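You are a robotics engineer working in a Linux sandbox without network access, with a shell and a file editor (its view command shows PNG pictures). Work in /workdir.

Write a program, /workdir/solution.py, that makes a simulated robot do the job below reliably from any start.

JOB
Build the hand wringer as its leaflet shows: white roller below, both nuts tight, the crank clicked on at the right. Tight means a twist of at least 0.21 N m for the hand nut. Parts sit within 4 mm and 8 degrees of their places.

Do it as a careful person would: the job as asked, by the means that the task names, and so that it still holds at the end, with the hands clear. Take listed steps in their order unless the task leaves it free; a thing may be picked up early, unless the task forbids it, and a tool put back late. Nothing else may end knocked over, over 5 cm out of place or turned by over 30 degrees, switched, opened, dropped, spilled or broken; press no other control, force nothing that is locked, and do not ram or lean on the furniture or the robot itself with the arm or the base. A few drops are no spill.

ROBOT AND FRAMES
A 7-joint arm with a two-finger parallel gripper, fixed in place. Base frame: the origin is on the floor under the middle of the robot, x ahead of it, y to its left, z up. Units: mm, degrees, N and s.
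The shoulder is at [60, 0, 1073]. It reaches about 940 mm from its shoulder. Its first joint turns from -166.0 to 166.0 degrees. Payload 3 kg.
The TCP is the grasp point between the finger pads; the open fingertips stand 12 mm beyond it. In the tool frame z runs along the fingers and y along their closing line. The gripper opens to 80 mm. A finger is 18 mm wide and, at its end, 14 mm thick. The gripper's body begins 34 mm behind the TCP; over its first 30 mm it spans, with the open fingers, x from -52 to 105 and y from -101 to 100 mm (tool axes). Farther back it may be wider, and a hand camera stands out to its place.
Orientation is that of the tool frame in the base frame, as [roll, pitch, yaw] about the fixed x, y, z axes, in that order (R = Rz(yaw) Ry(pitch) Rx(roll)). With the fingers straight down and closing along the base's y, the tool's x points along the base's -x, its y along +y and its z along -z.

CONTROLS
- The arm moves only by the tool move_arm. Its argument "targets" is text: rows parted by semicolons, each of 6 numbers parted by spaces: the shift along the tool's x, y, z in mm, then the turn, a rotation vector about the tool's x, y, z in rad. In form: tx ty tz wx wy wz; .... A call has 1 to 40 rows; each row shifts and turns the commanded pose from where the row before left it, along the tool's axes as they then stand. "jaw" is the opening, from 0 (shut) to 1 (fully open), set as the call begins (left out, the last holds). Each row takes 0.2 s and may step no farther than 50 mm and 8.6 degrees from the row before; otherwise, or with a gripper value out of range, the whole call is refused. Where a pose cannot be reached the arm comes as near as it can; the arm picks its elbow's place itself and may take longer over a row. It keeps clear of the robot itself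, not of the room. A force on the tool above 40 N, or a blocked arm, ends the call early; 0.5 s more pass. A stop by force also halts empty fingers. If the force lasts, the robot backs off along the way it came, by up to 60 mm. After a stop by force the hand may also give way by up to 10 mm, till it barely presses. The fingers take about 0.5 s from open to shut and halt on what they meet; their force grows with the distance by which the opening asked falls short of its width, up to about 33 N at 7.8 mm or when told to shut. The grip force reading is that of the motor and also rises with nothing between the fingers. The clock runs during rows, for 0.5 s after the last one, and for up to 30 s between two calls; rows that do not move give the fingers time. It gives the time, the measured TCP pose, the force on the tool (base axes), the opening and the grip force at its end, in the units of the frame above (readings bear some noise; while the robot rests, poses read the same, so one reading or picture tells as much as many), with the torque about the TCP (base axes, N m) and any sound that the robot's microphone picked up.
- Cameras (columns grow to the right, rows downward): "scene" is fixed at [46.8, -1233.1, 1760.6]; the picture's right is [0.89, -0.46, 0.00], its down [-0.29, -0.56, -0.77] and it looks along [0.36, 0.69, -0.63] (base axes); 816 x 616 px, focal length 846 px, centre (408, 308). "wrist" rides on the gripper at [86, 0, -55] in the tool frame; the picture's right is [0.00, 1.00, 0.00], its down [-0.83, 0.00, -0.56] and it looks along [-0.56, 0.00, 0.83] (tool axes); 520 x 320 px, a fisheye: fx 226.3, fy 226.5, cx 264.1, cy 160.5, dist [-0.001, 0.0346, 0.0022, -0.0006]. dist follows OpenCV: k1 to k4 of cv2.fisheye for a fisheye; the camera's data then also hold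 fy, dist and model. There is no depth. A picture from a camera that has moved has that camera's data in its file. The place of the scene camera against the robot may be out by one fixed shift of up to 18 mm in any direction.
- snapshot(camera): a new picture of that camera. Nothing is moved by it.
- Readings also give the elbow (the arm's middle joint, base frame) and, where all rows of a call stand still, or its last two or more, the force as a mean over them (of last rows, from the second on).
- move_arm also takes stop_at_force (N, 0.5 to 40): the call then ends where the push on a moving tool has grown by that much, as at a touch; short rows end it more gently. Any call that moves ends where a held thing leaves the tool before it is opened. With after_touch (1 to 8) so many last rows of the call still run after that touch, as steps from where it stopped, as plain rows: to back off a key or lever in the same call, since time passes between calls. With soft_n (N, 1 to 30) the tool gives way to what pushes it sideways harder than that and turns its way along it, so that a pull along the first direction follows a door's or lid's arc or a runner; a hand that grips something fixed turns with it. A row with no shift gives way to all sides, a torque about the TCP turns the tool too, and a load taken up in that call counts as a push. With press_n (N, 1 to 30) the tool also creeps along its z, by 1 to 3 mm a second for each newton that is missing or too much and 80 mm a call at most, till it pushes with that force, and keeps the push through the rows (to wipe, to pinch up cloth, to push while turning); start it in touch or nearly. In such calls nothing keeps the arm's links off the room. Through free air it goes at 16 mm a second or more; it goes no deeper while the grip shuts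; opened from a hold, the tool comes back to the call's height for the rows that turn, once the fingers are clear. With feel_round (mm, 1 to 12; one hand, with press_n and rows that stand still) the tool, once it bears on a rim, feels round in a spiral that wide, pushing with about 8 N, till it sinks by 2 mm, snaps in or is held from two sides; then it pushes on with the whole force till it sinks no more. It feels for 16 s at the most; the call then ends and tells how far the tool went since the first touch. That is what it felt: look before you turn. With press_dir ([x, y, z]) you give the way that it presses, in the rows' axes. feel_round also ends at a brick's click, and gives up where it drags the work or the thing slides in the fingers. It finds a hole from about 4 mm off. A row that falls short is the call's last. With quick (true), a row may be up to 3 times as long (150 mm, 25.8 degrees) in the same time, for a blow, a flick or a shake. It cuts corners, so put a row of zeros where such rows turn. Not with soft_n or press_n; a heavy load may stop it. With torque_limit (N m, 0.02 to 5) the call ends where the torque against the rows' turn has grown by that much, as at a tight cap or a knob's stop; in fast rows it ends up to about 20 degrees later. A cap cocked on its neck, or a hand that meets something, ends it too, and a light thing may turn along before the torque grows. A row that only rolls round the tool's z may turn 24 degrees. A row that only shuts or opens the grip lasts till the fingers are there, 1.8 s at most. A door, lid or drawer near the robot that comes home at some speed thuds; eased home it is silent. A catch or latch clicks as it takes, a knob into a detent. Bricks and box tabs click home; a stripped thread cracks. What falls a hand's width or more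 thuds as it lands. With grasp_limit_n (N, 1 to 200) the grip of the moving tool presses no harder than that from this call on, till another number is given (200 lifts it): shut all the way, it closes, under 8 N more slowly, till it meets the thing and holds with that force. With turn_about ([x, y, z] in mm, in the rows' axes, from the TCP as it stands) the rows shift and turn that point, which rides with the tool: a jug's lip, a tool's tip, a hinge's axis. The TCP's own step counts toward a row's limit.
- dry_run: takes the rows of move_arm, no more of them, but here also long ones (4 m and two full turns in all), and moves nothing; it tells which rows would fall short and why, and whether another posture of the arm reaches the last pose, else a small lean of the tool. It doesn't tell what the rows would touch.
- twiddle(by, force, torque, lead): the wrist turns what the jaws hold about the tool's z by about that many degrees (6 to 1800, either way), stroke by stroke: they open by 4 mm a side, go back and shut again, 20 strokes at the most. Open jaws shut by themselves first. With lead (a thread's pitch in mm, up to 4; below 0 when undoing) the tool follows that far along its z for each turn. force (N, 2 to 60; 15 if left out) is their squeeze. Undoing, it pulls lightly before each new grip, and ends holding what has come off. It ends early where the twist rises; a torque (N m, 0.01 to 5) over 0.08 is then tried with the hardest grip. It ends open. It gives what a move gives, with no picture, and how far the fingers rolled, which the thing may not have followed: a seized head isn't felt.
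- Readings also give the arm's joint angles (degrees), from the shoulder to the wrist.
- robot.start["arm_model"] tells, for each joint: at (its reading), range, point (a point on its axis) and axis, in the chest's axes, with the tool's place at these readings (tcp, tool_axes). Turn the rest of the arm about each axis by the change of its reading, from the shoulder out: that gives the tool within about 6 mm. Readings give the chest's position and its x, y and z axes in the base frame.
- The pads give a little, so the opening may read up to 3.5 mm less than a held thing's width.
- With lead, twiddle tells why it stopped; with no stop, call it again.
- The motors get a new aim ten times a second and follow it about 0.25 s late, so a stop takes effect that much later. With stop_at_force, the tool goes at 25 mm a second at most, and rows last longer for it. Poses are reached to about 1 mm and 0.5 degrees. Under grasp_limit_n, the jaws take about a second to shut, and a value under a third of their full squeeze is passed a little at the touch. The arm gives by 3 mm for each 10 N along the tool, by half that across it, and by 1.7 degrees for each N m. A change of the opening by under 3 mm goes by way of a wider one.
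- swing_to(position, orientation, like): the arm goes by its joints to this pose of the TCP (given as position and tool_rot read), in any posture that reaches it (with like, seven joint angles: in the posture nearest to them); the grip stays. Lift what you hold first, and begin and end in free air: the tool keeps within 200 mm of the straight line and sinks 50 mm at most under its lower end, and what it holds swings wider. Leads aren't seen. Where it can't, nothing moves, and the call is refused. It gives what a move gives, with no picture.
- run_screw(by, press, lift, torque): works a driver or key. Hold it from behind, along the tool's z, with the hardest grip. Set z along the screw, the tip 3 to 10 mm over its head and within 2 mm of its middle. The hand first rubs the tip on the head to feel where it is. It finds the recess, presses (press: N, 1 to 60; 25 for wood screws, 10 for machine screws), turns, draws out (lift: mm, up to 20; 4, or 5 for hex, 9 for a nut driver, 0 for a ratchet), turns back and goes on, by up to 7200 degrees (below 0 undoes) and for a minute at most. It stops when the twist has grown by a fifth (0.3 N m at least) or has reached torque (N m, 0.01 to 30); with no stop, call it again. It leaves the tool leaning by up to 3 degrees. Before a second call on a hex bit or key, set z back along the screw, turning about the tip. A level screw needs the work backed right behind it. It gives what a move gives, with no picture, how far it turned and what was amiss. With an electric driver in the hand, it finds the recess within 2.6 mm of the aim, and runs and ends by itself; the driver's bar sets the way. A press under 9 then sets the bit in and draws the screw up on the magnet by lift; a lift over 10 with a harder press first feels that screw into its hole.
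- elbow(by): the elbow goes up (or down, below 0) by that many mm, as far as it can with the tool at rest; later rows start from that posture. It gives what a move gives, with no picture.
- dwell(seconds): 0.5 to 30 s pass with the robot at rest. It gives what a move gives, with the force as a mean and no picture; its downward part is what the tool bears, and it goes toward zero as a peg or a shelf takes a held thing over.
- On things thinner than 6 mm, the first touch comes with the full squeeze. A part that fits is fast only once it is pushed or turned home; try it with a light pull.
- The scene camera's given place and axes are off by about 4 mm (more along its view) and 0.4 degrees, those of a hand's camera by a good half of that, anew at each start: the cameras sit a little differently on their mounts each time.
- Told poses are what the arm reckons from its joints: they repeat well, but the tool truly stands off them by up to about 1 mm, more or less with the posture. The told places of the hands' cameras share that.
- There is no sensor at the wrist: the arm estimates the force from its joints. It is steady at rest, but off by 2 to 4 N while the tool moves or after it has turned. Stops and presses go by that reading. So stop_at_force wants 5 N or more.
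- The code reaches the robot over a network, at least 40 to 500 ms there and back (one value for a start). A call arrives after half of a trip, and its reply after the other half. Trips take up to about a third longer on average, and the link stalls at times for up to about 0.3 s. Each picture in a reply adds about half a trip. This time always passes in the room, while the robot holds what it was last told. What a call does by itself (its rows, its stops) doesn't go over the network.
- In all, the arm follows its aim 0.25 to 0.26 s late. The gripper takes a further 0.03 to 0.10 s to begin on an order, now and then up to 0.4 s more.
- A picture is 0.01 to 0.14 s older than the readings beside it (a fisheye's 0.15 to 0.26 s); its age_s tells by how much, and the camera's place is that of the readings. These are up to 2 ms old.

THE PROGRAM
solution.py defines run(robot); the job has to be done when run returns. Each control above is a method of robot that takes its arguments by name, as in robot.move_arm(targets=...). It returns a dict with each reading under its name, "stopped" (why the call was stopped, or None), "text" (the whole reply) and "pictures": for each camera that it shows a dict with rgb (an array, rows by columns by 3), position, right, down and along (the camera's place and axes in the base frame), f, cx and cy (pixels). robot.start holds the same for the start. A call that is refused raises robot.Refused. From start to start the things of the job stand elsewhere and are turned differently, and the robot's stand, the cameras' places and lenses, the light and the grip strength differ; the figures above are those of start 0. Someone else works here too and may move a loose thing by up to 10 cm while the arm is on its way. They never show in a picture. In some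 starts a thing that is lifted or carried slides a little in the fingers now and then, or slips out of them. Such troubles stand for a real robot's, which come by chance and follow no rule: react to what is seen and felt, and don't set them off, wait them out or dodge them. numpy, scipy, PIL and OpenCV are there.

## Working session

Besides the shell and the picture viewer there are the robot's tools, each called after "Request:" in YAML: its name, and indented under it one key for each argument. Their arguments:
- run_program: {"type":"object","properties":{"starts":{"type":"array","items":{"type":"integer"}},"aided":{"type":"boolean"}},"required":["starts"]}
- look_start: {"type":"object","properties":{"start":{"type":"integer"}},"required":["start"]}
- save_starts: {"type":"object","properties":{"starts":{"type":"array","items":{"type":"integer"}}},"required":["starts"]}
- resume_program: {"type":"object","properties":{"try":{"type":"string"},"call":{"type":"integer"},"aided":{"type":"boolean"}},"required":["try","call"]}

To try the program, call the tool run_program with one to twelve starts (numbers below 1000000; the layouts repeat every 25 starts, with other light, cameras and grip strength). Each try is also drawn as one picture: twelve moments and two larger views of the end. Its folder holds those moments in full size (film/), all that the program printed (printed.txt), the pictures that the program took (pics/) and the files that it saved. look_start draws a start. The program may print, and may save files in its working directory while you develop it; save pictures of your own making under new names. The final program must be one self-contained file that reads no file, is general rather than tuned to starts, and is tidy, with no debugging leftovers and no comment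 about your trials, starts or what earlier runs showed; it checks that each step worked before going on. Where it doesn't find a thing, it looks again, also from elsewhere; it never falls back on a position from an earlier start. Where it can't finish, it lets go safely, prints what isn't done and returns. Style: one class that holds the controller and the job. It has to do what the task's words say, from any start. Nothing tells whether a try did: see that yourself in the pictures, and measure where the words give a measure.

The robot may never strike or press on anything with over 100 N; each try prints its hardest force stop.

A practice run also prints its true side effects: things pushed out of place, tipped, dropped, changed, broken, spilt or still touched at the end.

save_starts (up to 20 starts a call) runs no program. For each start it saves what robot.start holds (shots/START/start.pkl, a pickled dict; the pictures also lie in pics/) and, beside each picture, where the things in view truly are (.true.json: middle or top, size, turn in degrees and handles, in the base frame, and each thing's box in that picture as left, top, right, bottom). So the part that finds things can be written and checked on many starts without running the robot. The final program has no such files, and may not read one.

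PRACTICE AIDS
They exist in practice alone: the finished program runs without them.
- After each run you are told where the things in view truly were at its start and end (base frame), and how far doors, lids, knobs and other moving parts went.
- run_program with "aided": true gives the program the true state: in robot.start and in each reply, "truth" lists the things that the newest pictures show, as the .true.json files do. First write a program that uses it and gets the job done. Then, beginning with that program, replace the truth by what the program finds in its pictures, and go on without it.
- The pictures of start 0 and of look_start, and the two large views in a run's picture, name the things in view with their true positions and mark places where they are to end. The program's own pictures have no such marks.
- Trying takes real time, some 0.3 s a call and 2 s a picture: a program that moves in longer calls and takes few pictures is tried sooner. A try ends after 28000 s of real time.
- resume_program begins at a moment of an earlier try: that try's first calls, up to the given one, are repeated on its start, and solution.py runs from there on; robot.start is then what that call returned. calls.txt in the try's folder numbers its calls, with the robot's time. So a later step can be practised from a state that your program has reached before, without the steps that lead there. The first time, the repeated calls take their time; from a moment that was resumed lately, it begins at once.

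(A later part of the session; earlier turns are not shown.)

View /workdir/v/sn.png

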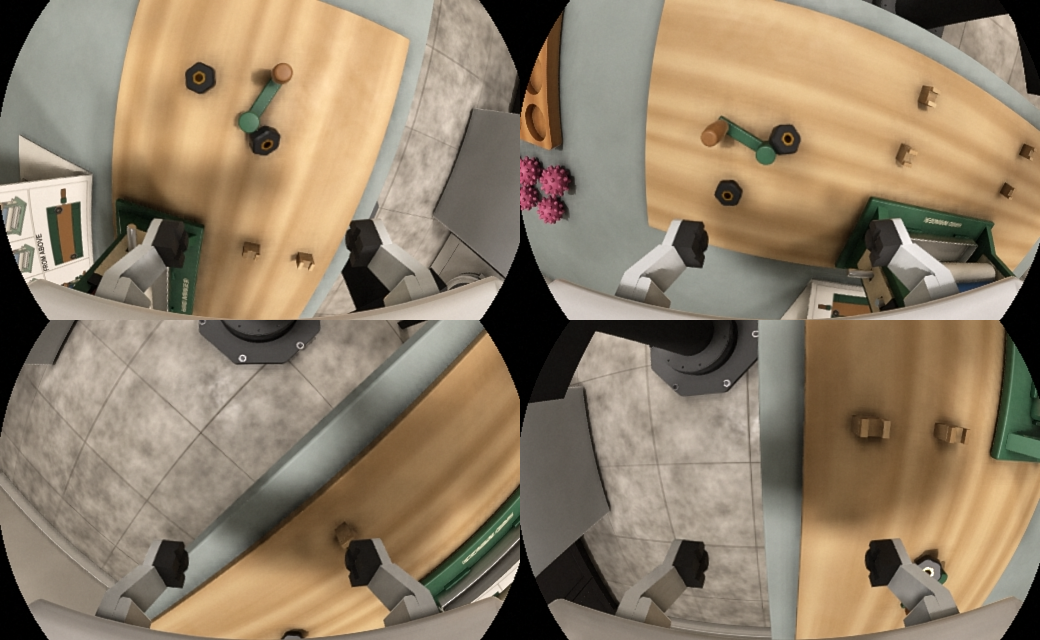

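```bash
cd /workdir; cat src/d_search.py; cat src/b_parts.py
```

```text
from d_vision import *  # BUILD


# ---------------------------------------------------------------- finding things

CELL = 2.5
PLAN = np.dstack(np.meshgrid(np.arange(-640, 640, CELL), np.arange(-225, 290, CELL)))


def silhouette(view, body, T):
    mask = np.zeros(view.size[::-1], np.uint8)
    for piece in body.pieces:
        pixels = np.clip(project(view, apply(T, piece.corners)), -4000, 4000)
        cv2.fillConvexPoly(mask, cv2.convexHull((pixels * 8).astype(np.int32)), 1, shift=3)
    return mask


def green_patch(view):
    green = coloured(view, GREEN) > 0.5
    labels = ndimage.label(ndimage.binary_dilation(ndimage.binary_opening(green), iterations=2))[0]
    sizes = np.bincount(labels[green], minlength=2)
    return (green & (labels == sizes[1:].argmax() + 1)).astype(np.uint8)


def find_frame(views):
    """A rough pose of the frame from its green outline, and how well that matches (0 to 1)."""
    shown = [(view, patch) for view in views for patch in [green_patch(view)] if patch.sum() > 500]
    if not shown:
        return None, 0.0

    def match(T):
        masks = [(silhouette(view, FRAME.body, T), patch) for view, patch in shown]
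        return np.mean([cv2.countNonZero(a & b) / cv2.countNonZero(a | b) for a, b in masks])

    def blot(mask):
        moments = cv2.moments(mask)
        return moments["m00"] + 1, np.array([moments["m10"], moments["m01"]]) / (moments["m00"] + 1)

    guesses = []
    for (view, patch), yaw in itertools.product(shown, range(0, 180, 15)):
        area, centre = blot(patch)
        pixel, distance = centre.copy(), 190 * view.focal[0] / np.sqrt(area)
        for _ in range(4):
            at = apply(view.eye, distance * unit(np.r_[(pixel - view.centre) / view.focal, 1]))
            T = pose(at - 30 * EZ) @ turn(EZ, yaw)
            its_area, its_centre = blot(silhouette(view, FRAME.body, T))
            pixel, distance = pixel + centre - its_centre, distance * np.sqrt(its_area / area)
        guesses.append(T)
    best = max(guesses, key=match)
    ways = aimed(best[:3, 3] - shown[0][0].eye[:3, 3], shown[0][0].eye[:3, 0])[:3, :3].T * [[1], [1], [3]]
    for step in np.repeat([16, 8, 4, 2, 1], 6):
        best = max([best] + [T for s in SIDES for T in (best @ turn(EZ, s * step / 2),
                                                         *(pose(s * step * way) @ best for way in ways))], key=match)
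    return best, match(best)


def scan(sort, poses, views, spread):
    """The best reading of a big thing near any of the poses, which may lie 30 mm apart."""
    shifts, guesses = np.mgrid[-18:19:3, -18:19:3, 0:1].reshape(3, -1).T, []
    for T in poses:
        scores = likeness(sort, T, views, shifts, rough=True)
        guesses.append((scores.max(), pose(shifts[scores.argmax()]) @ T))
    return fit(sort.body, max(guesses, key=lambda guess: guess[0])[1], views, spread, (8, 6, 4, 3, 2, 1.5))


def find_card(frame, views):
    """The pose of the leaflet that stands behind the frame, or None."""
    places = itertools.product(range(-120, 151, 30), range(100, 191, 30), range(-14, 15, 2))
    poses = [frame @ shift(x, y, -7) @ turn(EZ, yaw) @ turn(EX, -30) for x, y, yaw in places]
    T = scan(CARD, poses, views, (10, 10, 3, 2, 2, 3))
    return T if rating(CARD, T, views) > 0.4 else None


def ground(points):
    """The height of the table, the board or the frame's deck under points (board's axes)."""
    x, y = np.abs(points[..., 0]), points[..., 1]
    return BOARD_THICK * (((x < 440) & (np.abs(y) < 165)) - 1.0) + DECK * ((x < 145) & (np.abs(y + BOARD_AT[1, 3]) < 65))


def overhead(sort, board, views):
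    """The sort's colour, the edges and their strength as seen from straight above, at the height of such a part."""
    level = ndimage.gaussian_filter(ground(PLAN), 20 if sort.long else 3)
    level += min(sort.size[2], 23) if sort.long else sort.spot[2]
    points = apply(board, np.dstack([PLAN, level]))
    total, weights = 0.0, 0.1
    for view in views:
        pixels = project(view, points)
        colour = coloured(view, sort.colour)
        if sort.colour in (GREEN, BLACK):
            colour = colour * (1 - cv2.dilate(green_patch(view) & cv2.dilate(
                silhouette(view, FRAME.body, board @ inv(BOARD_AT)), np.ones((15, 15))), np.ones((5, 5))))
        few = points[::3, ::3]
        seen = cv2.erode(in_sight(view, few.reshape(-1, 3)).reshape(few.shape[:2]).astype(np.float32), np.ones((3, 3)))
        weight = cv2.resize(seen * (300 / np.linalg.norm(few - view.eye[:3, 3], axis=2).clip(250)) ** 5, level.shape[::-1])
        flat = sample(view.tones, pixels) * np.float32([1, 1, 2])
        total += weight[..., None] * np.dstack([sample(colour, pixels), grain(flat, 0.05),
                                                np.linalg.norm(sample(view.grain, pixels), axis=2)])
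        weights += weight[..., None]
    return (total / weights).astype(np.float32).transpose(2, 0, 1)


def likely_places(sort, board, views, count, near=None):
    """Where such parts may be, best first: x and y on the board and, for long parts, their heading."""
    colour, along, oblique, busy = overhead(sort, board, views)
    if sort.long:
        half = sort.size[:2] / 2 if sort.size[1] > 50 else np.array([105.0, 20.0])
        grid = np.dstack(np.meshgrid(*[np.arange(-64, 65) * CELL] * 2))
        scores = []
        for yaw in np.radians(np.arange(0, 180, 3)):
            out = np.abs(grid @ [[np.cos(yaw), -np.sin(yaw)], [np.sin(yaw), np.cos(yaw)]]) - half
            rim = np.exp(-0.5 * (out.max(2) / 3) ** 2) * np.where(out[..., 0] > out[..., 1], 2, -1)
            face, halo = out.max(2) < 0, np.abs(out.max(2) - 12) < 8
            spread = lambda image, kernel: cv2.filter2D(image, -1, np.float32(kernel), borderType=cv2.BORDER_CONSTANT)
            edges = spread(np.float32(along * np.cos(2 * yaw) + oblique * np.sin(2 * yaw)), rim / np.abs(rim).sum())
            scores.append((edges + 0.1).clip(0) * spread(colour, face / face.sum() - 0.3 * halo / halo.sum()))
        score, yaws = np.max(scores, 0), 3.0 * np.argmax(scores, 0)
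    else:
        blur = lambda image, mm: cv2.GaussianBlur(image, (0, 0), mm / CELL)
        score, yaws = (blur(colour, 0.3 * sort.size[1]) - 0.9 * blur(colour, 0.8 * sort.size[1])) * blur(busy, 15), None
    peaks = (score == ndimage.maximum_filter(score, 11)) & (score > 0.008)
    if near is not None:
        peaks &= np.linalg.norm(PLAN - apply(inv(board), near[0])[:2], axis=2) < near[1]
    cells = sorted(map(tuple, np.argwhere(peaks)), key=lambda cell: -score[cell])[:count]
    return [(PLAN[cell], None if yaws is None else yaws[cell]) for cell in cells if score[cell] > 0.1 * score[cells[0]]]


def stances(sort, place, yaw, over):
    """The ways a part may lie at a place, flat or tipped over the board's edge: pose (board's axes) and oddness."""
    beyond = np.abs(place) - (440, 165)
    outward = np.eye(3)[beyond.argmax()] * np.copysign(1, place[beyond.argmax()])
    if yaw is not None:
        beyond += np.abs([np.cos(np.radians(yaw)), np.sin(np.radians(yaw))]) * 20
    alike, known = np.array(sort.alike)[:, :3, :3], np.zeros((1, 3, 3))
    spins = range(0, 360, 15 if sort.size[0] < 50 else 8) if yaw is None else (yaw, yaw + 180)
    for (odd, rest), spin in itertools.product(enumerate([OVER if over else UPRIGHT] if sort.long else sort.rests), spins):
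        flat = turn(EZ, spin) @ rest
        if np.einsum("nij,ij->n", known, flat[:3, :3]).max() > 2.99:
            continue
        known = np.concatenate([known, flat[:3, :3] @ alike])
        tips = [(outward, 0)]
        if -14 < beyond.max() < sort.size.max() / 2 + 8:
            tips += [(outward, 1), (outward, 1.6)]
            tips += [(side * np.sign(side @ outward), 1) for side in flat[:3, :3].T if 0.3 < abs(side @ outward) < 0.97]
        for downhill, share in tips:
            tip = np.degrees(np.arcsin(min(0.55, BOARD_THICK / np.ptp(apply(flat, sort.body.corners) @ downhill))))
            T = turn(np.cross(EZ, downhill), share * tip) @ flat
            T = pose(np.r_[place, 0] - apply(T, sort.spot)) @ T
            points = apply(T, sort.sketch.points)
            under = ground(points) if share else ground(np.r_[place, 0] + np.outer((-8, 8), outward))
            for lift in [(under - points[:, 2]).max()] if share else np.unique(under) - points[:, 2].min():
                yield shift(z=lift) @ T, bool(share), min(odd, 2) + 0.5 * bool(share)


def best_views(views, point, screens, count=3):
    views = [view for view in views if in_sight(view, point[None], screens)[0]]
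    return sorted(views, key=lambda view: np.linalg.norm(view.eye[:3, 3] - point))[:count]


def recognise(sort, board, views, place, yaw, screens=(), over=False):
    """The best reading of a place as a part of this sort. over: it is a flat part that lies on its face."""
    views = best_views(views, apply(board, np.r_[place, ground(place) + 15]), screens)
    best = Record(kind=sort, pose=None, score=0.0, tipped=False)
    if not views:
        return best
    step = np.linalg.norm(views[0].eye[:3, 3] - apply(board, np.r_[place, 15])).clip(220) / 150
    shifts = np.mgrid[-12:12.1:step, -12:12.1:step, 0:1].reshape(3, -1).T
    guesses = []
    for T, tipped, odd in stances(sort, place, yaw, over):
        scores = likeness(sort, board @ T, views, shifts, screens, rough=True) * 0.96 ** odd
        guesses.append((scores.max(), pose(shifts[scores.argmax()]) @ board @ T, tipped, odd))
    for _, T, tipped, odd in sorted(guesses, key=lambda guess: -guess[0])[:6]:
        spread = (5, 5, 4, 10, 10, 15) if tipped else (5, 5, 3 if yaw is not None else 1.5, 0.3, 0.3, 15)
        T = fit(sort.body, T, views, spread, (3, 2, 1.5) if yaw is None else (7, 5, 3, 2, 1.5), screens)
        score = rating(sort, T, views, screens) * 0.96 ** odd
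        if score > best.score:
            best = Record(kind=sort, pose=T, score=score, tipped=tipped)
    return by_its_ends(best, views, screens)


def by_its_ends(part, views, screens=()):
    """A long part's sides fit anywhere along its length. Gives the reading at which its ends fit too."""
    if not part.kind.long or part.score < 0.1:
        return part
    ways = np.arange(-135, 136, 3)
    way = ways[np.argmax([likeness(part.kind, part.pose @ shift(way), views, screens=screens)[0] for way in ways])]
    T = fit(part.kind.body, part.pose @ shift(way), views, (3, 3, 2, 1, 1, 2), (3, 2, 1.5), screens)
    score = rating(part.kind, T, views, screens)
    return Record(kind=part.kind, pose=T, score=score, tipped=True) if abs(way) > 3 and score > 1.03 * part.score else part


def direction(vectors):
    """Which of twelve directions in the picture the vectors have."""
    return np.round(heading(vectors.T) / 15).astype(int) % 12


def edge_maps(view, reach, known):
    """For each direction, how much its edges stand out near each pixel; but not those of the known things (solid, pose)."""
    doubled = np.radians(np.arange(0, 360, 30))
    maps = np.maximum(view.grain @ np.float32([np.cos(doubled), np.sin(doubled)]), 0) ** 3
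    unexplained = np.ones_like(maps)
    for line in (outline(body, T, view) for body, T in known):
        u, v = line.pixels.round().astype(int).T
        unexplained[v, u, (direction(line.normals) + [[-1], [0], [1]]) % 12] = 0
    maps *= cv2.erode(unexplained, np.ones((7, 7)))
    maps = cv2.GaussianBlur(cv2.dilate(maps, np.ones((reach, reach))), (0, 0), reach / 2)
    return maps - maps.mean(2, keepdims=True)


def tally(sort, bulk, turns, middles, view, maps):
    """Roughly how well a view shows a long part's bulk at each of very many poses."""
    def pick(image, pixels, *layer):
        u, v = np.clip(pixels.round(), 0, view.size - 1).astype(int).T
        return image[(v, u, *layer)].T * ((pixels > 0) & (pixels < view.size - 1)).all(-1)

    eyes = np.einsum("ni,nij->nj", view.eye[:3, 3] - middles, turns)
    front1, front2 = (eyes @ normals.T > (bulk.points * normals).sum(1) for normals in (bulk.n1, bulk.n2))
    n, k = np.nonzero(front1 != front2)
    points = (turns @ bulk.points.T)[n, :, k] + middles[n]
    pixels = project(view, points)
    along = project(view, points + (turns @ bulk.tangents.T)[n, :, k]) - pixels
    edges = np.bincount(n, pick(maps, pixels, direction(along) - 6), len(turns))
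    spine = middles[:, None] + turns[:, None, :, 0] * np.linspace(-90, 90, 5)[:, None]
    return edges * np.minimum(0.3 + pick(coloured(view, sort.colour), project(view, spine)).mean(1), 1)


def leaning(sort, views, near, known, screens):
    """The best reading of a long part that rests in any way near a point of the board, such as against the frame.
    Many random poses are tried, and the best of them jostled till they fit."""
    low, high = -sort.size / 2, sort.size / 2
    bulk = solid([rod(20, -105, 105, axis=0, sides=10) if sort.rolls else box(*np.c_[low, high].ravel())], spacing=25)
    random = np.random.default_rng(0)
    turns = Rotation.from_euler("xyz", random.uniform(0, (180, 65, 360), (100000, 3)), degrees=True).as_matrix()
    middles = near + random.uniform((-150, -150, -400), (150, 150, 170), (len(turns), 3)).clip((-150, -150, 0))
    middles[:, 2] += np.abs(turns[:, 2]) @ high
    for reach, keep, rounds in ((9, 600, 5), (5, 150, 6), (3, 40, 8)):
        maps = [edge_maps(view, reach, known) for view in views]
        score = lambda R, at: sum(np.sqrt(tally(sort, bulk, R, at, *pair).clip(0) + 1) for pair in zip(views, maps))
        best = np.argsort(-np.concatenate([score(turns[k:k + 5000], middles[k:k + 5000]) for k in range(0, len(turns), 5000)]))
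        turns, middles = turns[best[:keep]], middles[best[:keep]]
        for _ in range(rounds):
            steps = random.normal(0, reach, (keep, 25, 6)) * (2.5, 1, 1, 0.04, 0.01, 0.01) * np.linspace(0, 1, 25)[:, None]
            turns, steps = np.repeat(turns, 25, 0), steps.reshape(-1, 6)
            middles = np.repeat(middles, 25, 0) + np.einsum("nij,nj->ni", turns, steps[:, :3])
            turns = turns @ Rotation.from_rotvec(steps[:, 3:]).as_matrix()
            scores = score(turns, middles).reshape(keep, 25)
            best = (25 * np.arange(keep) + scores.argmax(1))[np.argsort(-scores.max(1))]
            turns, middles = turns[best], middles[best]
    readings = []
    for (R, at), flip in itertools.product(zip(turns[:12], middles), HALF_TURNS if sort.rolls else (UPRIGHT, OVER)):
        T = fit(sort.body, pose(at, R) @ flip @ pose(-sort.spot), views, (6, 6, 6, 8, 8, 8), (5, 4, 3, 2, 1.5), screens)
        T = T @ turn(EX, sort.rolls * (heading(T[2, 1:3]) - 90))
        readings.append(Record(kind=sort, pose=T, score=rating(sort, T, views, screens), tipped=True))
    return by_its_face(by_its_ends(max(readings, key=lambda part: part.score), views, screens), views, screens)


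def shows_face(sort, T, views):
    """How clearly the views show the marks on a flat part's face, from 0 to 1."""
    shown = []
    for view in views:
        line = outline(sort.face, T, view, [(sort.body, T)])
        if line.lengths.sum() > 20:
            u, v = line.normals.T
            edges = sample(view.grain, line.pixels + np.linspace(-2, 2, 9)[:, None, None] * line.normals)
            agree = (edges * np.c_[u * u - v * v, 2 * u * v]).sum(2).max(0).clip(0)
            shown.append(np.average(agree ** 2, weights=line.lengths))
    LOG("   face", np.array(shown))  # DEV
    return np.mean(shown or 1)


def by_its_face(part, views, screens):
    """A flat part's outline fits either way up. Gives the reading that agrees with the marks on its face."""
    sort = part.kind
    for _ in range(2 if sort.face and abs(part.pose[2, 2]) > 0.7 else 0):
        other = part.pose @ shift(z=sort.size[2]) @ OVER
        if (shows_face(sort, max(part.pose, other, key=lambda T: T[2, 2]), views) > 0.38) == (part.pose[2, 2] > 0):
            break
        T = fit(sort.body, other, views, (5, 5, 4, 8, 3, 3), (7, 5, 3, 2, 1.5), screens)
        part = by_its_ends(Record(kind=sort, pose=T, score=rating(sort, T, views, screens), tipped=True), views, screens)
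    return part


def rating(sort, T, views, screens=()):
    return likeness(sort, T, views, screens=screens)[0] * sharpness(sort, T, views, screens)
from c_arm import *  # BUILD


# ---------------------------------------------------------------- the kit
# The frame's axes: x to the right along the rollers, y away from the robot, z up from the board.

POST_X, STUD_Y, POST_TOP, STUD_TOP, SILL, DECK = 125.0, 20.5, 158.0, 187.0, 44.0, 12.0
BLOCK_HIGH, AXLE_HIGH, PAD_THICK, BEAM_THICK, NUT_HIGH, BOARD_THICK = 40.5, 33.5, 12.0, 14.0, 17.0, 12.0
SHAFT_END, THREAD, TIGHT = 168.0, 1.25, 0.21
SIDES = (-1, 1)
BOARD_AT = shift(0, -85)

# Ranges of brightness, tint and blueness (logarithms, measured against the wood of the board).
RED = (-9, 9), (0.45, 9), (-9, 9)
GREEN = (-9, 9), (-9, -0.3), (-9, 0.3)
BLUE = (-9, 9), (-0.4, -0.05), (0.48, 9)
BLACK = (-9, -0.6), (-0.09, 0.09), (0.08, 0.45)
WHITE = (-0.3, 9), (-0.055, 0.05), (0.13, 0.36)
STEEL = (-9, 9), (-0.055, 0.05), (0.13, 0.36)
CREAM = (-9, 9), (-0.13, -0.02), (-0.2, 0.19)
WOOD = (-9, 9), (-0.025, 0.2), (-0.4, 0.08)

UPRIGHT, OVER, TOPPLING = np.eye(4), turn(EX, 180), turn(EX, 60)
HALF_TURNS = [UPRIGHT, turn(EZ, 180)]
ALL_TURNS = [turn(EZ, a) for a in range(0, 360, 15)]


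def grips(at, closing, width, cost=0.0, fitting=0, pitches=range(-180, 180, 10)):
    """Tool poses round one closing line. Up to the pitch `fitting` they serve to build the part in."""
    down = -EZ if abs(closing[2]) < 0.9 else EX
    return [Record(tool=pose(at) @ turn(closing, pitch) @ aimed(down, np.cross(side * closing, down)), width=width,
                   cost=cost, fitting=bool(fitting) and abs(pitch) <= fitting) for pitch in pitches for side in SIDES]


def edge_grips(y, thick):
    """Grips on a flat, long part that stands on its edge."""
    return [Record(tool=aimed(-s * EY, g * EX, (x, s * y, thick / 2)) @ turn(EY, pitch), width=thick,
                   cost=40 + abs(x), fitting=False)
            for x, s, g, pitch in itertools.product(range(-60, 61, 20), SIDES, SIDES, range(-40, 41, 20))]


def kind(name, colour, pieces, crates, bores=(), alike=HALF_TURNS, rests=(UPRIGHT,), holds=(), spot=None, painted=None,
         face=None):
    """A sort of part. alike: turns that leave it the same; rests: ways to lie; spot: the middle of its colour;
    painted: which points bear that colour; face: edges that show only while a flat part is the right way up."""
    size = np.ptp(np.concatenate([piece.corners for piece in pieces]), axis=0)
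    spacing = np.clip(size.max() / 60, 1.0, 3.0)
    body = solid(pieces, bores, spacing)
    low = body.corners.min(0)
    cloud = low + size * np.random.default_rng(0).random((4000, 3))
    cloud = cloud[painted(*cloud.T)] if painted else cloud
    palm = moved(np.array([grip.tool for grip in holds]).reshape(-1, 4, 4), hand_crates(80)[8:])
    holds = [grip for grip, room in zip(holds, separation(palm, np.array(crates))) if room > 2]
    return Record(name=name, colour=colour, body=body, sketch=solid(pieces, bores, 3.5 * spacing), size=size,
                  middle=low + size / 2, spot=low + size / 2 if spot is None else np.array(spot, float),
                  core=cloud[inside(body, cloud)][:60], crates=np.array(crates), alike=alike, rests=rests, grips=holds,
                  long=size[0] > 150, rolls=name.endswith("roller"), face=face and solid(face))


def frame_kind():
    pieces, crates = [box(-145, 145, -65, 65, 0, DECK)], [crate(-145, 145, -65, 65, 0, DECK)]
    post = np.array([(13, DECK), (28, DECK), (28, POST_TOP), (15, POST_TOP), (13, POST_TOP - 5)])
    gusset = np.array([(28, DECK), (59, DECK), (28, 56)])
    for s in SIDES:
        x = sorted((s * (POST_X - 8), s * (POST_X + 8)))
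        pieces += [box(*x, -13, 13, DECK, SILL), rod(4, POST_TOP, STUD_TOP - 1.5, (s * POST_X, s * STUD_Y), sides=12)]
        crates += [crate(*x, -28, 28, DECK, SILL), crate(s * 121, s * 129, s * 16.5, s * 24.5, POST_TOP, STUD_TOP)]
        for g in SIDES:
            pieces += [prism((outline * (g, 1))[::g], *x, axis=0) for outline in (post, gusset)]
            crates += [crate(*x, g * y0, g * y1, DECK, top)
                       for y0, y1, top in ((13, 28, POST_TOP), (28, 43, 56), (43, 59, 35))]
    return kind("frame", GREEN, pieces, crates)


def block_kind():
    pieces = [box(-8.6, 8.6, -12.5, 12.5, 0, 28.5)]
    for s in SIDES:
        pieces += [box(s * 8.6, s * 12.5, -18, 18, 0, 28.5), box(-8.6, 8.6, s * 5.6, s * 12.5, 28.5, BLOCK_HIGH)]
        pieces += [box(s * 8.6, s * 12.5, g * 5.6, g * 18, 28.5, BLOCK_HIGH) for g in SIDES]
    holds = grips((0, 0, 28), EX, 25, fitting=30) + grips((0, 0, 16), EX, 25, 10) + grips((0, 0, 20), EZ, 40.5, 30)
    holds += [grip for s in SIDES for grip in grips((s * 9, 0, 28), EY, 36, 10)]
    return kind("bearing block", CREAM, pieces, [crate(-12.5, 12.5, -18, 18, 0, BLOCK_HIGH)], holds=holds,
                rests=(UPRIGHT, turn(EY, 90), turn(EX, 90), OVER))


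def pad_kind():
    pieces = [box(-8.6, 8.6, -12.5, 12.5, 0, PAD_THICK), rod(4, PAD_THICK, 25.5, sides=12)]
    pieces += [box(s * 8.6, s * 12.5, -18, 18, 0, PAD_THICK) for s in SIDES]
    holds = grips((0, 0, 12), EX, 25, fitting=30)
    holds += [grip for at in ((0, 0, 0), (0, 9, 8), (0, -9, 8)) for grip in grips(at, EX, 25, 10)]
    holds += [grip for s in SIDES for z in (4, 11) for grip in grips((s * 11, 0, z), EY, 36, 10)]
    holds += [grip for T in ALL_TURNS[:12] for grip in grips((0, 0, 27), T[:3, 0], 8, 25, pitches=range(-30, 31, 10))]
    return kind("pressure pad", BLACK, pieces, [crate(-12.5, 12.5, -18, 18, 0, PAD_THICK), crate(-4, 4, -4, 4, 12, 26)],
                rests=(UPRIGHT, turn(EY, 90), turn(EX, 90), turn(EY, 122), turn(EX, 136)), holds=holds, spot=(0, 0, 8))


def buffer_kind():
    flipped = [T @ shift(z=20) @ OVER for T in ALL_TURNS]
    holds = [grip for T in ALL_TURNS[:12] for z, cost in ((17, 0), (3, 0), (10, 5))
             for grip in grips((0, 0, z), T[:3, 0], 22, cost, fitting=180)]
    holds += grips((0, 0, 10), EZ, 20, 20)
    return kind("buffer", RED, [rod(11, 0, 20)], round_crates(11, 0, 20), [rod(4.6, 0, 20, sides=12)],
                ALL_TURNS + flipped, (UPRIGHT, turn(EY, 90)), holds)


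def nut_kind():
    sixths = ALL_TURNS[::4]
    holds = [grip for T in ALL_TURNS[:12] for z in (14, 8) for grip in grips((0, 0, z), T[:3, 1], 32, fitting=z > 10)]
    return kind("hand nut", BLACK, [rod(16.7, 5, NUT_HIGH, sides=6), rod(9, 0, 5, sides=12)],
                round_crates(14.5, 0, NUT_HIGH), [rod(4.2, 0, NUT_HIGH, sides=12), rod(6.5, 16.9, NUT_HIGH, sides=16)],
                sixths, (UPRIGHT, turn(EX, 90), OVER), holds, painted=lambda x, y, z: np.hypot(x, y) > 10)


def crank_kind():
    pieces = [barrel([(11, 0), (11, 18.3), (9.3, 20)], sides=24), box(0, 64, -6.9, 6.9, 0.01, 7),
              barrel([(6.8, 6.5), (8, 15), (9.4, 38), (7.7, 57), (6.7, 58)], (56, 0))]
    crates = round_crates(11, 0, 18) + [crate(0, 64, -7, 7, 0, 7), crate(47, 65, -9, 9, 7, 58)]
    holds = grips((0, 0, 13), EY, 22, fitting=60)
    holds += [grip for a in (-20, 20) for grip in grips((0, 0, 15), turn(EZ, a)[:3, 1], 22, 10, 60, (-50, -40))]
    for grip in holds:
        grip.cost += 40 * (grip.tool[0, 0] < 0)
    holds += [grip for T in ALL_TURNS[:12:2] for grip in grips((56, 0, 34), T[:3, 0], 18, 25, pitches=range(-180, 180, 15))]
    return kind("crank", GREEN, pieces, crates, alike=[UPRIGHT], spot=(8, 0, 9), painted=lambda x, y, z: x < 45,
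                rests=(UPRIGHT, *(turn(EY, 3.5) @ turn(EX, s * 86) for s in SIDES)), holds=holds)


def pan_kind():
    pieces = [box(-99.7, 99.7, -27.6, 27.6, 0, 2)]
    for s in SIDES:
        pieces += [box(-99.7, 99.7, s * 25.6, s * 27.6, 2, 18.8), box(s * 97, s * 99.7, -25.6, 25.6, 2, 18.8)]
    holds = [grip for x in range(-80, 81, 20) for z in (17, 2)
             for grip in grips((x, 0, z), EY, 56, abs(x), fitting=30 * (abs(x) < 50 and z > 2))]
    return kind("drain pan", STEEL, pieces, [crate(-100, 100, -28, 28, 0, 20)], rests=(UPRIGHT, OVER, TOPPLING),
                holds=holds + edge_grips(27.6, 18.8), face=[box(s * 96.9, s * 97, -18, 18, 2, 2.05) for s in SIDES])


def beam_kind():
    holds = [grip for x in range(-60, 61, 20) for z in (12, 2)
             for grip in grips((x, 0, z), EY, 58, abs(x), fitting=30 * (abs(x) < 30 and z > 2))]
    holes = lambda low, high: [rod(5, low, high, (s * POST_X, s * STUD_Y), sides=16) for s in SIDES]
    return kind("top beam", WOOD, [box(-145, 145, -29, 29, 0, BEAM_THICK)], [crate(-145, 145, -29, 29, 0, BEAM_THICK)],
                holes(0, BEAM_THICK), rests=(UPRIGHT, OVER, TOPPLING), holds=holds + edge_grips(22, BEAM_THICK),
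                face=holes(BEAM_THICK, BEAM_THICK + 0.05))


def roller_kind(name, colour, end):
    pieces = [rod(radius, low, high, axis=0, sides=sides) for radius, low, high, sides in (
        (20, -105, 105, 36), (9, -111.5, -105, 16), (9, 105, 111.5, 16), (5, -142, -111.5, 16), (5, 111.5, end, 16))]
    crates = moved(turn(EY, 90), round_crates(20, -105, 105) + [crate(-5, 5, -5, 5, -142, end)])
    holds = [grip for x in (0, -20, 20) for grip in grips((x + (end - 142) / 4, 0, 2), EY, 40, abs(x), fitting=30)]
    return kind(name, colour, pieces, crates, alike=HALF_TURNS if end == 142 else [UPRIGHT], holds=holds, spot=(0, 0, 0))


FRAME, PAN, BLOCK, PAD, BUFFER = frame_kind(), pan_kind(), block_kind(), pad_kind(), buffer_kind()
BEAM, NUT, CRANK = beam_kind(), nut_kind(), crank_kind()
WHITE_ROLLER, BLUE_ROLLER = roller_kind("white roller", WHITE, SHAFT_END), roller_kind("blue roller", BLUE, 142)
KINDS = (BLUE_ROLLER, WHITE_ROLLER, PAN, BUFFER, CRANK, BLOCK, PAD, NUT, BEAM)


def step(name, sort, seat, entry, slack=1.0):
    """A part's seat in the frame's axes. It meets the work `entry` above its seat (along the seat's z) and may be
    let go up to `slack` above it."""
    return Record(name=name, kind=sort, seat=seat, entry=entry, slack=slack)


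def pair(name, sort, level, top, slack=1.0, aside=0.0):
    return [step(f"{side} {name}", sort, shift(s * POST_X, s * aside, level), top - level, slack)
            for s, side in zip(SIDES, ("left", "right"))]


UPPER, PADS = SILL + BLOCK_HIGH, SILL + 2 * BLOCK_HIGH
LEAFLET = [
    step("drain pan", PAN, shift(z=DECK), 7),
    *pair("lower block", BLOCK, SILL, POST_TOP, 134 - SILL),
    step("white roller", WHITE_ROLLER, shift(z=SILL + AXLE_HIGH), 17),
    *pair("upper block", BLOCK, UPPER, POST_TOP, 134 - UPPER),
    step("blue roller", BLUE_ROLLER, shift(z=UPPER + AXLE_HIGH), 17),
    *pair("pressure pad", PAD, PADS, POST_TOP, 21),
    *pair("buffer", BUFFER, PADS + PAD_THICK, POST_TOP, 5),
    step("top beam", BEAM, shift(z=POST_TOP), STUD_TOP - POST_TOP),
    *pair("hand nut", NUT, POST_TOP + BEAM_THICK, STUD_TOP, 8, STUD_Y),
    step("crank", CRANK, shift(SHAFT_END - 14, 0, SILL + AXLE_HIGH) @ turn(EY, 90), 14)]

CARD = kind("leaflet", STEEL, [box(-210, 210, 0, 0.5, 0, 297)], [crate(-213, 213, -3, 130, -8, 300)])
BEHIND = moved(shift(0, 100, -BOARD_THICK) @ turn(EX, -26), [crate(-300, 320, 0, 150, 0, 300)])[0]
BOARD = kind("board", WOOD, [box(-440, 440, -165, 165, -BOARD_THICK, 0)], [
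    crate(-1500, 1500, -210, 700, -100, -BOARD_THICK), crate(-440, 440, -165, 165, -BOARD_THICK, 0),
    *(crate(x - 7, x + 7, y - 12, y + 12, 0, 23) for x in (-POST_X, POST_X) for y in (-45, -120))])
```

```bash
cd /workdir; cat src/d_vision.py; grep -n 'def ' src/a_geom.py src/c_arm.py
```

```text
from b_parts import *  # BUILD


# ---------------------------------------------------------------- pictures

def camera_pose(picture):
    return rigid(pose(picture["position"], np.column_stack([picture[k] for k in ("right", "down", "along")])))


def hand_screen(width):
    """What the hand hides from its own camera."""
    half = width / 2
    finger = np.array([(half + 2, -7), (half + 5, -36), (half + 30, -36), (half + 30, -25), (half + 19, -7)])
    return hull([box(-23, 23, -107, 107, -60, -31.5)]
                + [box(-10.5, 10.5, s * (half - 0.7), s * (half + 17), -8, 13.5) for s in SIDES]
                + [prism((finger * (s, 1))[::s], -13, 13, axis=0) for s in SIDES])


def grain(image, faint):
    """The direction of the edges as cosine and sine of the double angle, fading for faint edges."""
    du, dv = (cv2.Sobel(image, -1, *order) / 8 for order in ((1, 0), (0, 1)))
    uu, uv, vv = (du * du).sum(2), (du * dv).sum(2), (dv * dv).sum(2)
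    return np.dstack([uu - vv, 2 * uv]) / (uu + vv + faint ** 2)[..., None]


def make_view(picture, eye, tool=None, width=80.0):
    """A picture made ready for use: linear light, colour tones and edges."""
    rgb = picture["rgb"].astype(np.float32)
    smooth = cv2.GaussianBlur(rgb, (0, 0), 0.8)
    red, green, blue = np.log(smooth + 8).transpose(2, 0, 1)
    return Record(eye=eye, tool=tool, width=width, focal=np.array([picture["f"], picture.get("fy", picture["f"])]),
                  rgb=picture["rgb"],  # DEV
                  centre=np.array([picture["cx"], picture["cy"]]) - 0.5, size=np.array(rgb.shape[1::-1]),
                  fisheye=picture["dist"] if picture.get("model") == "fisheye" else None,
                  screens=[] if tool is None else [(hand_screen(width), tool)],
                  light=cv2.GaussianBlur((rgb / 255) ** 2.2, (0, 0), 0.6),
                  tones=np.dstack([green, red - green + 0.6 * (blue - green), blue - green]),
                  wood=np.array([np.median(green), 0.0, -0.25]), masks={}, grain=grain(np.log(smooth + 25), 0.04),
                  coarse_grain=grain(cv2.GaussianBlur(np.log(smooth + 25), (0, 0), 1.5), 0.025))


def project(view, points):
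    q = (points - view.eye[:3, 3]) @ view.eye[:3, :3]
    if view.fisheye is None:
        return view.centre + view.focal * q[..., :2] / np.maximum(q[..., 2:], 1)
    r = np.hypot(q[..., 0], q[..., 1]) + 1e-9
    t = np.arctan2(r, q[..., 2])
    return view.centre + view.focal * q[..., :2] * (t * np.polyval([*view.fisheye[::-1], 1], t * t) / r)[..., None]


def sample(image, pixels, how=cv2.INTER_LINEAR):
    pixels = np.asarray(pixels, np.float32)
    values = cv2.remap(image, pixels.reshape(-1, pixels.shape[-2], 2), None, how)
    return values.reshape(pixels.shape[:-1] + image.shape[2:])


def in_sight(view, points, screens=()):
    """Which points are in the picture and hidden neither by the hand nor by the screens (solid, pose)."""
    pixels = project(view, points)
    seen = ((pixels > 3) & (pixels < view.size - 4)).all(1)
    if view.fisheye is not None:
        seen &= np.linalg.norm(pixels - view.centre, axis=1) < view.size[0] / 2 - 8
    for body, T in (*view.screens, *screens):
        back = inv(T)
        eye, local = apply(back, view.eye[:3, 3]), apply(back, points[seen])
        seen[seen] = ~blocked(body, eye, local, 1 - 1.5 / np.linalg.norm(local - eye, axis=1))
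    return seen


def balance(view, board):
    """Takes the wood of the board as the measure of the picture's colours."""
    points = apply(board, np.mgrid[-430:431:10, -155:156:10, 0:1].reshape(3, -1).T)
    points = points[in_sight(view, points)]
    if len(points) > 30:
        tones = sample(view.tones, project(view, points))
        tones = tones[np.abs(tones[:, 1] - view.wood[1]) < 0.15]
        if len(tones) > 20:
            view.wood = np.median(tones[tones[:, 2] < np.percentile(tones[:, 2], 25) + 0.12], axis=0)
            view.masks.clear()
    return view


def coloured(view, colour):
    """How well each pixel has the colour, from 0 to 1."""
    if colour not in view.masks:
        low, high = (np.transpose(colour) + view.wood).astype(np.float32)
        within = np.minimum(view.tones - low, high - view.tones) / np.float32([0.3, 0.03, 0.06])
        view.masks[colour] = np.clip(within + 0.5, 0, 1).prod(2)
    return view.masks[colour]


# ---------------------------------------------------------------- fitting a model's edges

def outline(body, T, view, screens=()):
    """The model's visible edge points: their places, pixels, normals in the picture, and which are on a contour."""
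    eye = apply(inv(T), view.eye[:3, 3])
    toward = eye - body.points
    front1, front2 = (toward * body.n1).sum(1) > 0, (toward * body.n2).sum(1) > 0
    i = np.flatnonzero(np.where(body.smooth, front1 != front2, front1 | front2))
    i = i[~blocked(body, eye, body.points[i], 1 - 0.5 / np.linalg.norm(toward[i], axis=1))]
    i = i[in_sight(view, apply(T, body.points[i]), screens)]
    points = apply(T, body.points[i])
    pixels = project(view, points)
    along = project(view, points + 0.1 * body.tangents[i] @ T[:3, :3].T) - pixels
    return Record(points=points, pixels=pixels, normals=unit(along[:, ::-1] * (1, -1)),
                  lengths=10 * np.linalg.norm(along, axis=1) * body.lengths[i],
                  contour=(front1 != front2)[i] | body.rim[i])


def slopes(view, points):
    """Pixels per mm along each axis: points x 3 x 2."""
    return (project(view, points[:, None] + 0.1 * np.eye(3)) - project(view, points)[:, None]) * 10


def edge_offsets(body, T, view, reach, screens=()):
    """Looks for the picture's edge within reach pixels of each edge point.
    Rows: the point, the offset's gradient, the offset and its weight."""
    line = outline(body, T, view, screens)
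    if len(line.points) < 3:
        return np.zeros((0, 8))
    steps = np.arange(-reach - 1, reach + 1.01, 0.5)
    across = line.pixels[:, None] + steps[:, None] * line.normals[:, None]
    aside = (line.normals[:, ::-1] * (1, -1))[:, None]
    profile = np.maximum(sum(sample(view.light, across + k * aside, cv2.INTER_CUBIC) for k in (-1, 0, 1)) / 3, 0)
    rise, contrast = (np.linalg.norm(p[:, 2:] - p[:, :-2], axis=2) for p in (profile, 255 * profile ** (1 / 2.2)))
    before, here, after, steps = rise[:, :-2], rise[:, 1:-1], rise[:, 2:], steps[2:-2]
    contrast = contrast[:, 1:-1] * ((here >= before) & (here > after))
    best = np.arange(len(here)), (contrast / (contrast + 25) * np.exp(-0.5 * (steps / (0.7 * reach)) ** 2)).argmax(1)
    offsets = (steps + np.clip(0.25 * (before - after) / np.minimum(before - 2 * here + after, -1e-6), -1, 1))[best]
    weights = contrast[best] ** 2 / (contrast[best] ** 2 + 8 ** 2) * np.minimum(line.lengths, 3) / 2
    return np.c_[line.points, (slopes(view, line.points) * line.normals[:, None]).sum(2), offsets, weights]


def levers(rows, about):
    """How the offsets change with a shift and a turn of the points, in the axes of a pose."""
    gradient = rows[:, 3:6]
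    return np.c_[gradient @ about[:3, :3], np.cross(rows[:, :3] - about[:3, 3], gradient) @ about[:3, :3]]


def robust_step(J, rows, reach, spread, sofar):
    """Least squares that lets stray edges go. spread is how far each unknown may be from where it began."""
    step, offsets = np.zeros(len(spread)), rows[:, 6]
    for width in (0.6, 0.6, 0.4, 0.25, 0.25, 0.25):
        weights = 0.3 * rows[:, 7] / (1 + ((offsets - J @ step) / (width * reach)) ** 2) ** 2
        step = np.linalg.solve((J.T * weights) @ J + np.diag(spread ** -2), J.T @ (weights * offsets) - sofar / spread ** 2)
    return step


def fit(body, T, views, spread, reaches=(4, 3, 2, 1.5), screens=(), about=None):
    """Moves a model onto the edges in the views. spread: mm and degrees, in the axes of the pose `about`."""
    about = pose(apply(T, body.corners.mean(0))) if about is None else about
    spread, moves = np.r_[spread[:3], np.radians(spread[3:])], np.zeros(6)
    within = inv(about) @ T
    for reach in reaches:
        pivot = about @ twist(moves)
        rows = np.concatenate([edge_offsets(body, pivot @ within, view, reach, screens) for view in views])
        moves += robust_step(levers(rows, pose(pivot[:3, 3], about[:3, :3])), rows, reach, spread, moves)
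    return rigid(about @ twist(moves) @ within)


def calibrate(frame, mount, views):
    """Fits the frame and the camera's place on the hand together, with the finger pads as known marks.
    Gives how well they fit, and the two poses."""
    spread, moves = np.array([20, 20, 20, 0.002, 0.002, 0.2, 2, 2, 3, 0.005, 0.005, 0.005]), np.zeros(12)
    half = views[0].width / 2
    pads = solid([box(-8.7, 8.7, s * (half + 1), s * (half + 9.5), -5, 9.55) for s in SIDES], spacing=1.0)
    for reach in (12, 10, 8, 6, 4, 3, 2, 1.5):
        all_rows, J = [], []
        for view in views:
            view.eye = view.tool @ mount @ twist(moves[6:])
            rows = edge_offsets(FRAME.body, frame @ twist(moves[:6]), view, reach)
            marks = edge_offsets(pads, view.tool, Record(**{**vars(view), "screens": []}), reach)
            x, y, z = apply(inv(view.tool), marks[:, :3]).T
            marks = marks[(np.abs(y) > half + 2) & ((x < 8.6) | (z > -4.9)) & (reach < 5)]
            marks[:, 7] *= 2 / len(views)
            all_rows += [rows, marks]
            J += [np.c_[levers(rows, frame), -levers(rows, view.eye)], np.c_[0 * marks[:, :6], -levers(marks, view.eye)]]
        moves += robust_step(np.concatenate(J), np.concatenate(all_rows), reach, spread, moves)
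    frame = frame @ twist(moves[:6])
    return sharpness(FRAME, frame, views), frame, mount @ twist(moves[6:])


def likeness(sort, T, views, shifts=np.zeros((1, 3)), screens=(), rough=False):
    """How well the views show such a part at the pose (about 0 to 1), for each of several small shifts of it."""
    total, count = np.zeros(len(shifts)), 30.0
    for view in views:
        line = outline(sort.sketch if rough else sort.body, T, view, screens)
        core = apply(T, sort.core[:20] if rough else sort.core)
        core = core[in_sight(view, core, screens)]
        if len(line.points) < 6 or len(core) < 3:
            continue
        shifted = lambda points: project(view, points) + np.tensordot(shifts, slopes(view, points), (1, 1))
        u, v = line.normals.T
        close = np.linalg.norm(view.eye[:3, 3] - core[0]) < 0.9 * view.focal[0]
        edges = sample(view.coarse_grain if rough and close else view.grain, shifted(line.points))
        agree = (edges * np.c_[u * u - v * v, 2 * u * v]).sum(2)
        weights = line.lengths * np.where(line.contour, 1.0, 0.4)
        colour = sample(coloured(view, sort.colour), shifted(core)).mean(1)
        total += (np.maximum(agree, 0) ** (2 if rough else 3) @ weights) * np.minimum(0.3 + colour, 1)
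        count += weights.sum()
    return total / count


def sharpness(sort, T, views, screens=()):
    """The share of the model's edges that the views show within a pixel of their place."""
    rows = np.concatenate([edge_offsets(sort.body, T, view, 2, screens) for view in views])
    return rows[:, 7] @ np.exp(-0.5 * (rows[:, 6] / 0.7) ** 2) / (rows[:, 7].sum() + 10)
src/a_geom.py:24:def unit(v):
src/a_geom.py:29:def pose(at=(0, 0, 0), axes=np.eye(3)):
src/a_geom.py:35:def shift(x=0.0, y=0.0, z=0.0):
src/a_geom.py:39:def turn(axis, degrees):
src/a_geom.py:43:def twist(step):
src/a_geom.py:48:def untwist(T):
src/a_geom.py:52:def rigid(T):
src/a_geom.py:57:def apply(T, points):
src/a_geom.py:61:def gap(A, B):
src/a_geom.py:67:def between(A, B, share):
src/a_geom.py:72:def aimed(z, x, at=(0, 0, 0)):
src/a_geom.py:79:def heading(v):
src/a_geom.py:85:def prism(outline, low, high, axis=2, smooth=False):
src/a_geom.py:101:def box(x0, x1, y0, y1, z0, z1):
src/a_geom.py:106:def rod(radius, low, high, at=(0, 0), axis=2, sides=24):
src/a_geom.py:111:def barrel(profile, at=(0, 0), sides=16):
src/a_geom.py:120:def hull(pieces):
src/a_geom.py:128:def solid(pieces, bores=(), spacing=1.5):
src/a_geom.py:150:def inside(body, points):
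src/a_geom.py:154:def blocked(body, eye, points, reach):
src/c_arm.py:6:def read_arm(start):
src/c_arm.py:17:def forward(arm, joints):
src/c_arm.py:31:def solve(arm, targets, seeds, rounds=12, free=(1, 1, 1, 1, 1, 1, 1), spare=0.0, wrap=False):
src/c_arm.py:55:def postures(arm, targets):
src/c_arm.py:65:def slant(tools):
src/c_arm.py:70:def leeway(arm, q):
src/c_arm.py:76:def crate(x0, x1, y0, y1, z0, z1):
src/c_arm.py:82:def moved(T, crates):
src/c_arm.py:91:def round_crates(radius, low, high, at=(0, 0)):
src/c_arm.py:97:def separation(movers, fixed, most=30.0):
src/c_arm.py:117:def hand_crates(opening):
src/c_arm.py:128:def forearm_crates(points, axes):
```

```bash
cd /workdir; ./lh 054_start523 . 190 | grep -v POSTURE | grep -E 'DROP|TROUBLE|built' | head -60; ./lh 054_start523 . 190 | awk '/DROP crank/{f=1} f' | grep -E 'crank' | head -12
```

```text
DROP drain pan [-11.7 -93.0 213.9 0.07 -0.01 0.12]
TROUBLE TEST drain pan
 #32 built drain pan [-0.09 0.19 12.1 -0.10 -0.20 0.06] score 0.36 pics [32]
 #38 built bearing block [-125.1 0.01 44.0 0.02 -0.01 -0.03] score 0.41 pics [37]
DROP right lower block [125.1 -0.35 168.0 0.11 0.12 -0.03]
 #44 built bearing block [124.8 -0.04 44.0 -0.01 -0.05 0.29] score 0.38 pics [42]
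DROP white roller [0.57 -28.2 272.1 0.23 -0.25 -0.19]
 #48 built white roller [9.55 -2.28 83.7 0.01 0.03 0.19] score 0.20 pics [46]
 #50 built white roller [-0.03 -0.68 76.8 0.01 0.08 0.06] score 0.11 pics [46, 47]
 #52 built white roller [-0.03 -0.64 76.7 0.01 0.05 0.05] score 0.08 pics [46, 47, 48]
TROUBLE the white roller is not seen in its place
 #60 built white roller [0.95 -0.20 77.8 -0.00 -0.13 0.12] score 0.72 pics [56]
DROP left upper block [-135.6 2.83 210.7 -0.19 -0.16 3.03]
 #64 built bearing block [-124.5 0.17 84.5 -0.02 0.11 0.50] score 0.07 pics [60]
 #66 built bearing block [-124.7 -0.16 84.1 -0.01 0.15 0.76] score 0.06 pics [60, 61]
 #68 built bearing block [-124.5 -0.20 84.4 -0.01 0.28 1.02] score 0.05 pics [60, 61, 62]
TROUBLE the left upper block is not seen in its place
 #75 built bearing block [-125.0 -0.15 84.6 0.07 -0.03 -0.20] score 0.31 pics [69]
DROP right upper block [-366.4 -119.0 52.9 35.2 50.0 -178.9]
TROUBLE TEST right upper block
 #88 built bearing block [125.5 -0.00 84.6 0.02 0.11 0.07] score 0.36 pics [83]
 #95 built blue roller [0.59 -0.20 117.8 0.00 0.10 0.18] score 0.66 pics [89]
DROP left pressure pad [-134.3 -2.30 217.3 -0.10 -0.13 3.82]
 #99 built pressure pad [-124.7 -0.20 124.9 0.01 0.05 -0.80] score 0.04 pics [93]
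 #101 built pressure pad [-124.9 0.34 124.7 -0.04 0.10 -0.73] score 0.07 pics [93, 94]
 #103 built pressure pad [-124.9 0.47 124.6 -0.06 0.10 -0.64] score 0.05 pics [93, 94, 95]
TROUBLE the left pressure pad is not seen in its place
 #110 built pressure pad [-125.0 0.66 125.4 -0.01 -0.00 -0.02] score 0.25 pics [102]
DROP right pressure pad [-212.6 39.9 113.1 -38.3 46.1 58.3]
TROUBLE TEST right pressure pad
 #127 built pressure pad [125.4 -0.11 125.1 0.01 0.03 -0.35] score 0.22 pics [122]
 #129 built pressure pad [125.5 -0.08 124.2 0.01 0.11 -0.41] score 0.28 pics [122, 123]
DROP left buffer [-124.9 -0.08 149.7 0.02 0.19 0.05]
 #135 built buffer [-125.3 -0.09 137.2 0.15 -0.04 0.27] score 0.38 pics [128]
DROP right buffer [124.8 -0.28 168.8 0.10 -0.12 0.03]
 #142 built buffer [125.3 0.25 136.9 -0.08 0.04 -0.10] score 0.42 pics [133]
DROP top beam [430.6 -133.2 187.5 0.01 -0.03 106.5]
TROUBLE TEST top beam
 #150 built top beam [0.10 -0.55 157.9 0.06 0.00 -0.08] score 0.52 pics [144]
 #164 built hand nut [-125.1 -20.7 178.2 -0.01 -0.03 0.16] score 0.32 pics [156]
 #166 built hand nut [-125.0 -20.5 174.9 0.03 0.09 30.3] score 0.32 pics [157]
 #168 built hand nut [-125.1 -20.5 171.2 -0.03 0.01 18.0] score 0.31 pics [158]
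 #174 built hand nut [125.0 20.6 179.4 -0.12 0.05 -0.27] score 0.33 pics [163]
 #176 built hand nut [125.0 20.3 175.2 0.05 -0.00 18.0] score 0.34 pics [164]
 #178 built hand nut [124.6 20.5 171.9 0.07 -0.01 18.3] score 0.33 pics [165]
DROP crank [208.3 16.4 232.9 -81.1 39.1 -145.6]
TROUBLE TEST crank
TROUBLE no crank is to be found
TROUBLE no crank is to be found
TROUBLE no crank is to be found
TROUBLE no crank is to be found
TROUBLE no crank is to be found
DROP crank [208.3 16.4 232.9 -81.1 39.1 -145.6]
TROUBLE TEST crank
collect crank 1 [0.14]
collect crank 1 [0.10 0.15 0.00 0.00 0.12 0.18 0.00]
collect crank 1 []
collect crank 1 [0.07 0.04 0.08]
collect crank 1 []
collect crank 1 [0.09]
collect crank 1 []
collect crank 1 [0.08]
collect crank 1 [0.15]
collect crank 1 [0.08]
```

```bash
cd /workdir; ./lh 054_start523 . 150 | awk '/MARK crank/{f=1} f' | grep -v POSTURE| head -40; cd dev; python sn.py 054_start523 p169 p170 p171 p172
```

```text
== MARK crank call 962 cpu 310
   c963 t1967 move_ jaw=1.00 [124.5 19.9 226.9] F [2.69 0.84 0.70] w 79.40  
   c964 t1969 move_  [124.6 20.0 269.5] F [1.98 0.13 0.60] w 79.40  
   c965 t1971 move_  [271.9 -57.0 268.9] F [2.13 1.55 1.00] w 79.40  
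   c967 t1974 move_  [272.4 -55.9 118.0] F [2.55 -0.16 3.10] w 79.40  
   c970 t1977 move_ jaw=0.50 [272.2 -56.1 118.1] F [1.77 -0.51 2.90] w 39.50  
   c971 t1978 move_  [272.0 -57.1 180.0] F [1.63 0.35 0.80] w 39.50  
   c972 t1981 move_  [218.5 -29.5 191.2] F [3.47 0.63 -1.40] w 39.50  
   c973 t1984 move_  [231.6 -45.7 201.4] F [1.71 3.24 0.71] w 39.50  
   c974 t1987 move_  [263.0 -135.0 179.3] F [4.33 5.00 1.11] w 39.50  
   c975 t1988 move_  [262.4 -133.7 50.9] F [5.04 3.59 1.40] w 39.50  
 #179 kept crank [263.1 -105.7 -0.21 -0.00 -0.04 70.4] score 0.32 pics [166, 167]
   last view 0.32 truth off [1.13 -0.02 -0.70]
plan 50.85 grip [-0.00 -0.00 16.3 -180.0 -40.0 20.0] skew [0.00 0.00 0.00] open 40 direct True change 0.46 1.06
   c978 t1994 move_ stop_at_force=10 [262.6 -106.2 15.5] F [-0.50 -1.77 1.10] w 39.50  
   c979 t1995 move_ jaw=0.00 [262.6 -106.2 15.7] F [-0.57 -1.41 -0.20] w 21.70 g 27.50  
   c980 t1996 move_  [263.3 -112.8 58.8] F [-1.70 -0.98 -2.20] w 21.70  
 #180 held crank [263.3 -111.0 42.4 0.38 -0.88 70.3] score 0.61 pics [168]
   slide [-0.21 0.01 0.99 -0.10 1.00 0.07] [0.61 0.61 0.60 0.60] truth off [-0.44 0.85 0.57]
   c982 t1999 move_  [263.0 -113.2 228.7] F [-0.64 -1.19 -2.70] w 21.70  
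   c983 t2004 move_  [227.9 -11.6 236.2] F [-3.20 -3.87 -2.40] w 21.70  
   c984 t2006 move_  [216.7 2.12 235.8] F [-3.26 -2.25 -1.10] w 21.70  
DROP crank [208.3 16.4 232.9 -81.1 39.1 -145.6]
   c985 t2008 move_ jaw=0.37 [216.6 2.12 236.0] F [-3.68 -1.68 -0.40] w 29.60 {'mean force': [-4.54, 1.0, -0.74], 'heard': 'thud'} 
== MARK dropped call 985 cpu 312
TROUBLE TEST crank
   c986 t2009 move_ jaw=1.00 [216.7 2.04 235.9] F [-3.83 -2.39 -0.70] w 80.00  
   c987 t2012 move_  [197.0 23.1 229.9] F [-2.78 -4.72 -1.61] w 80.00  
   c988 t2014 move_  [215.1 22.8 230.1] F [-1.86 -4.23 -1.11] w 80.00  
   c989 t2015 move_  [214.9 23.1 161.9] F [-3.12 -3.10 0.80] w 80.00  
collect crank 1 [0.14]
   c992 t2022 move_  [210.2 5.77 162.9] F [-1.28 -1.97 -0.40] w 80.00  
collect crank 1 [0.10 0.15 0.00 0.00 0.12 0.18 0.00]
   c995 t2031 move_  [211.4 5.64 399.6] F [0.06 -2.33 -0.21] w 80.00  
   c996 t2033 move_  [142.6 13.3 416.1] F [-1.84 -1.27 -0.40] w 80.00  
   c997 t2034 move_  [140.0 -52.0 399.5] F [-1.63 0.08 -0.70] w 80.00  
   c998 t2036 move_  [145.8 -36.1 250.8] F [-1.91 -1.48 -0.30] w 80.00  
   c999 t2038 move_  [140.5 -51.7 99.1] F [-1.49 -0.49 -0.20] w 80.00  
collect crank 1 []
   c1002 t2043 move_  [146.9 -36.8 250.2] F [-1.56 -1.41 -1.50] w 80.00  
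```

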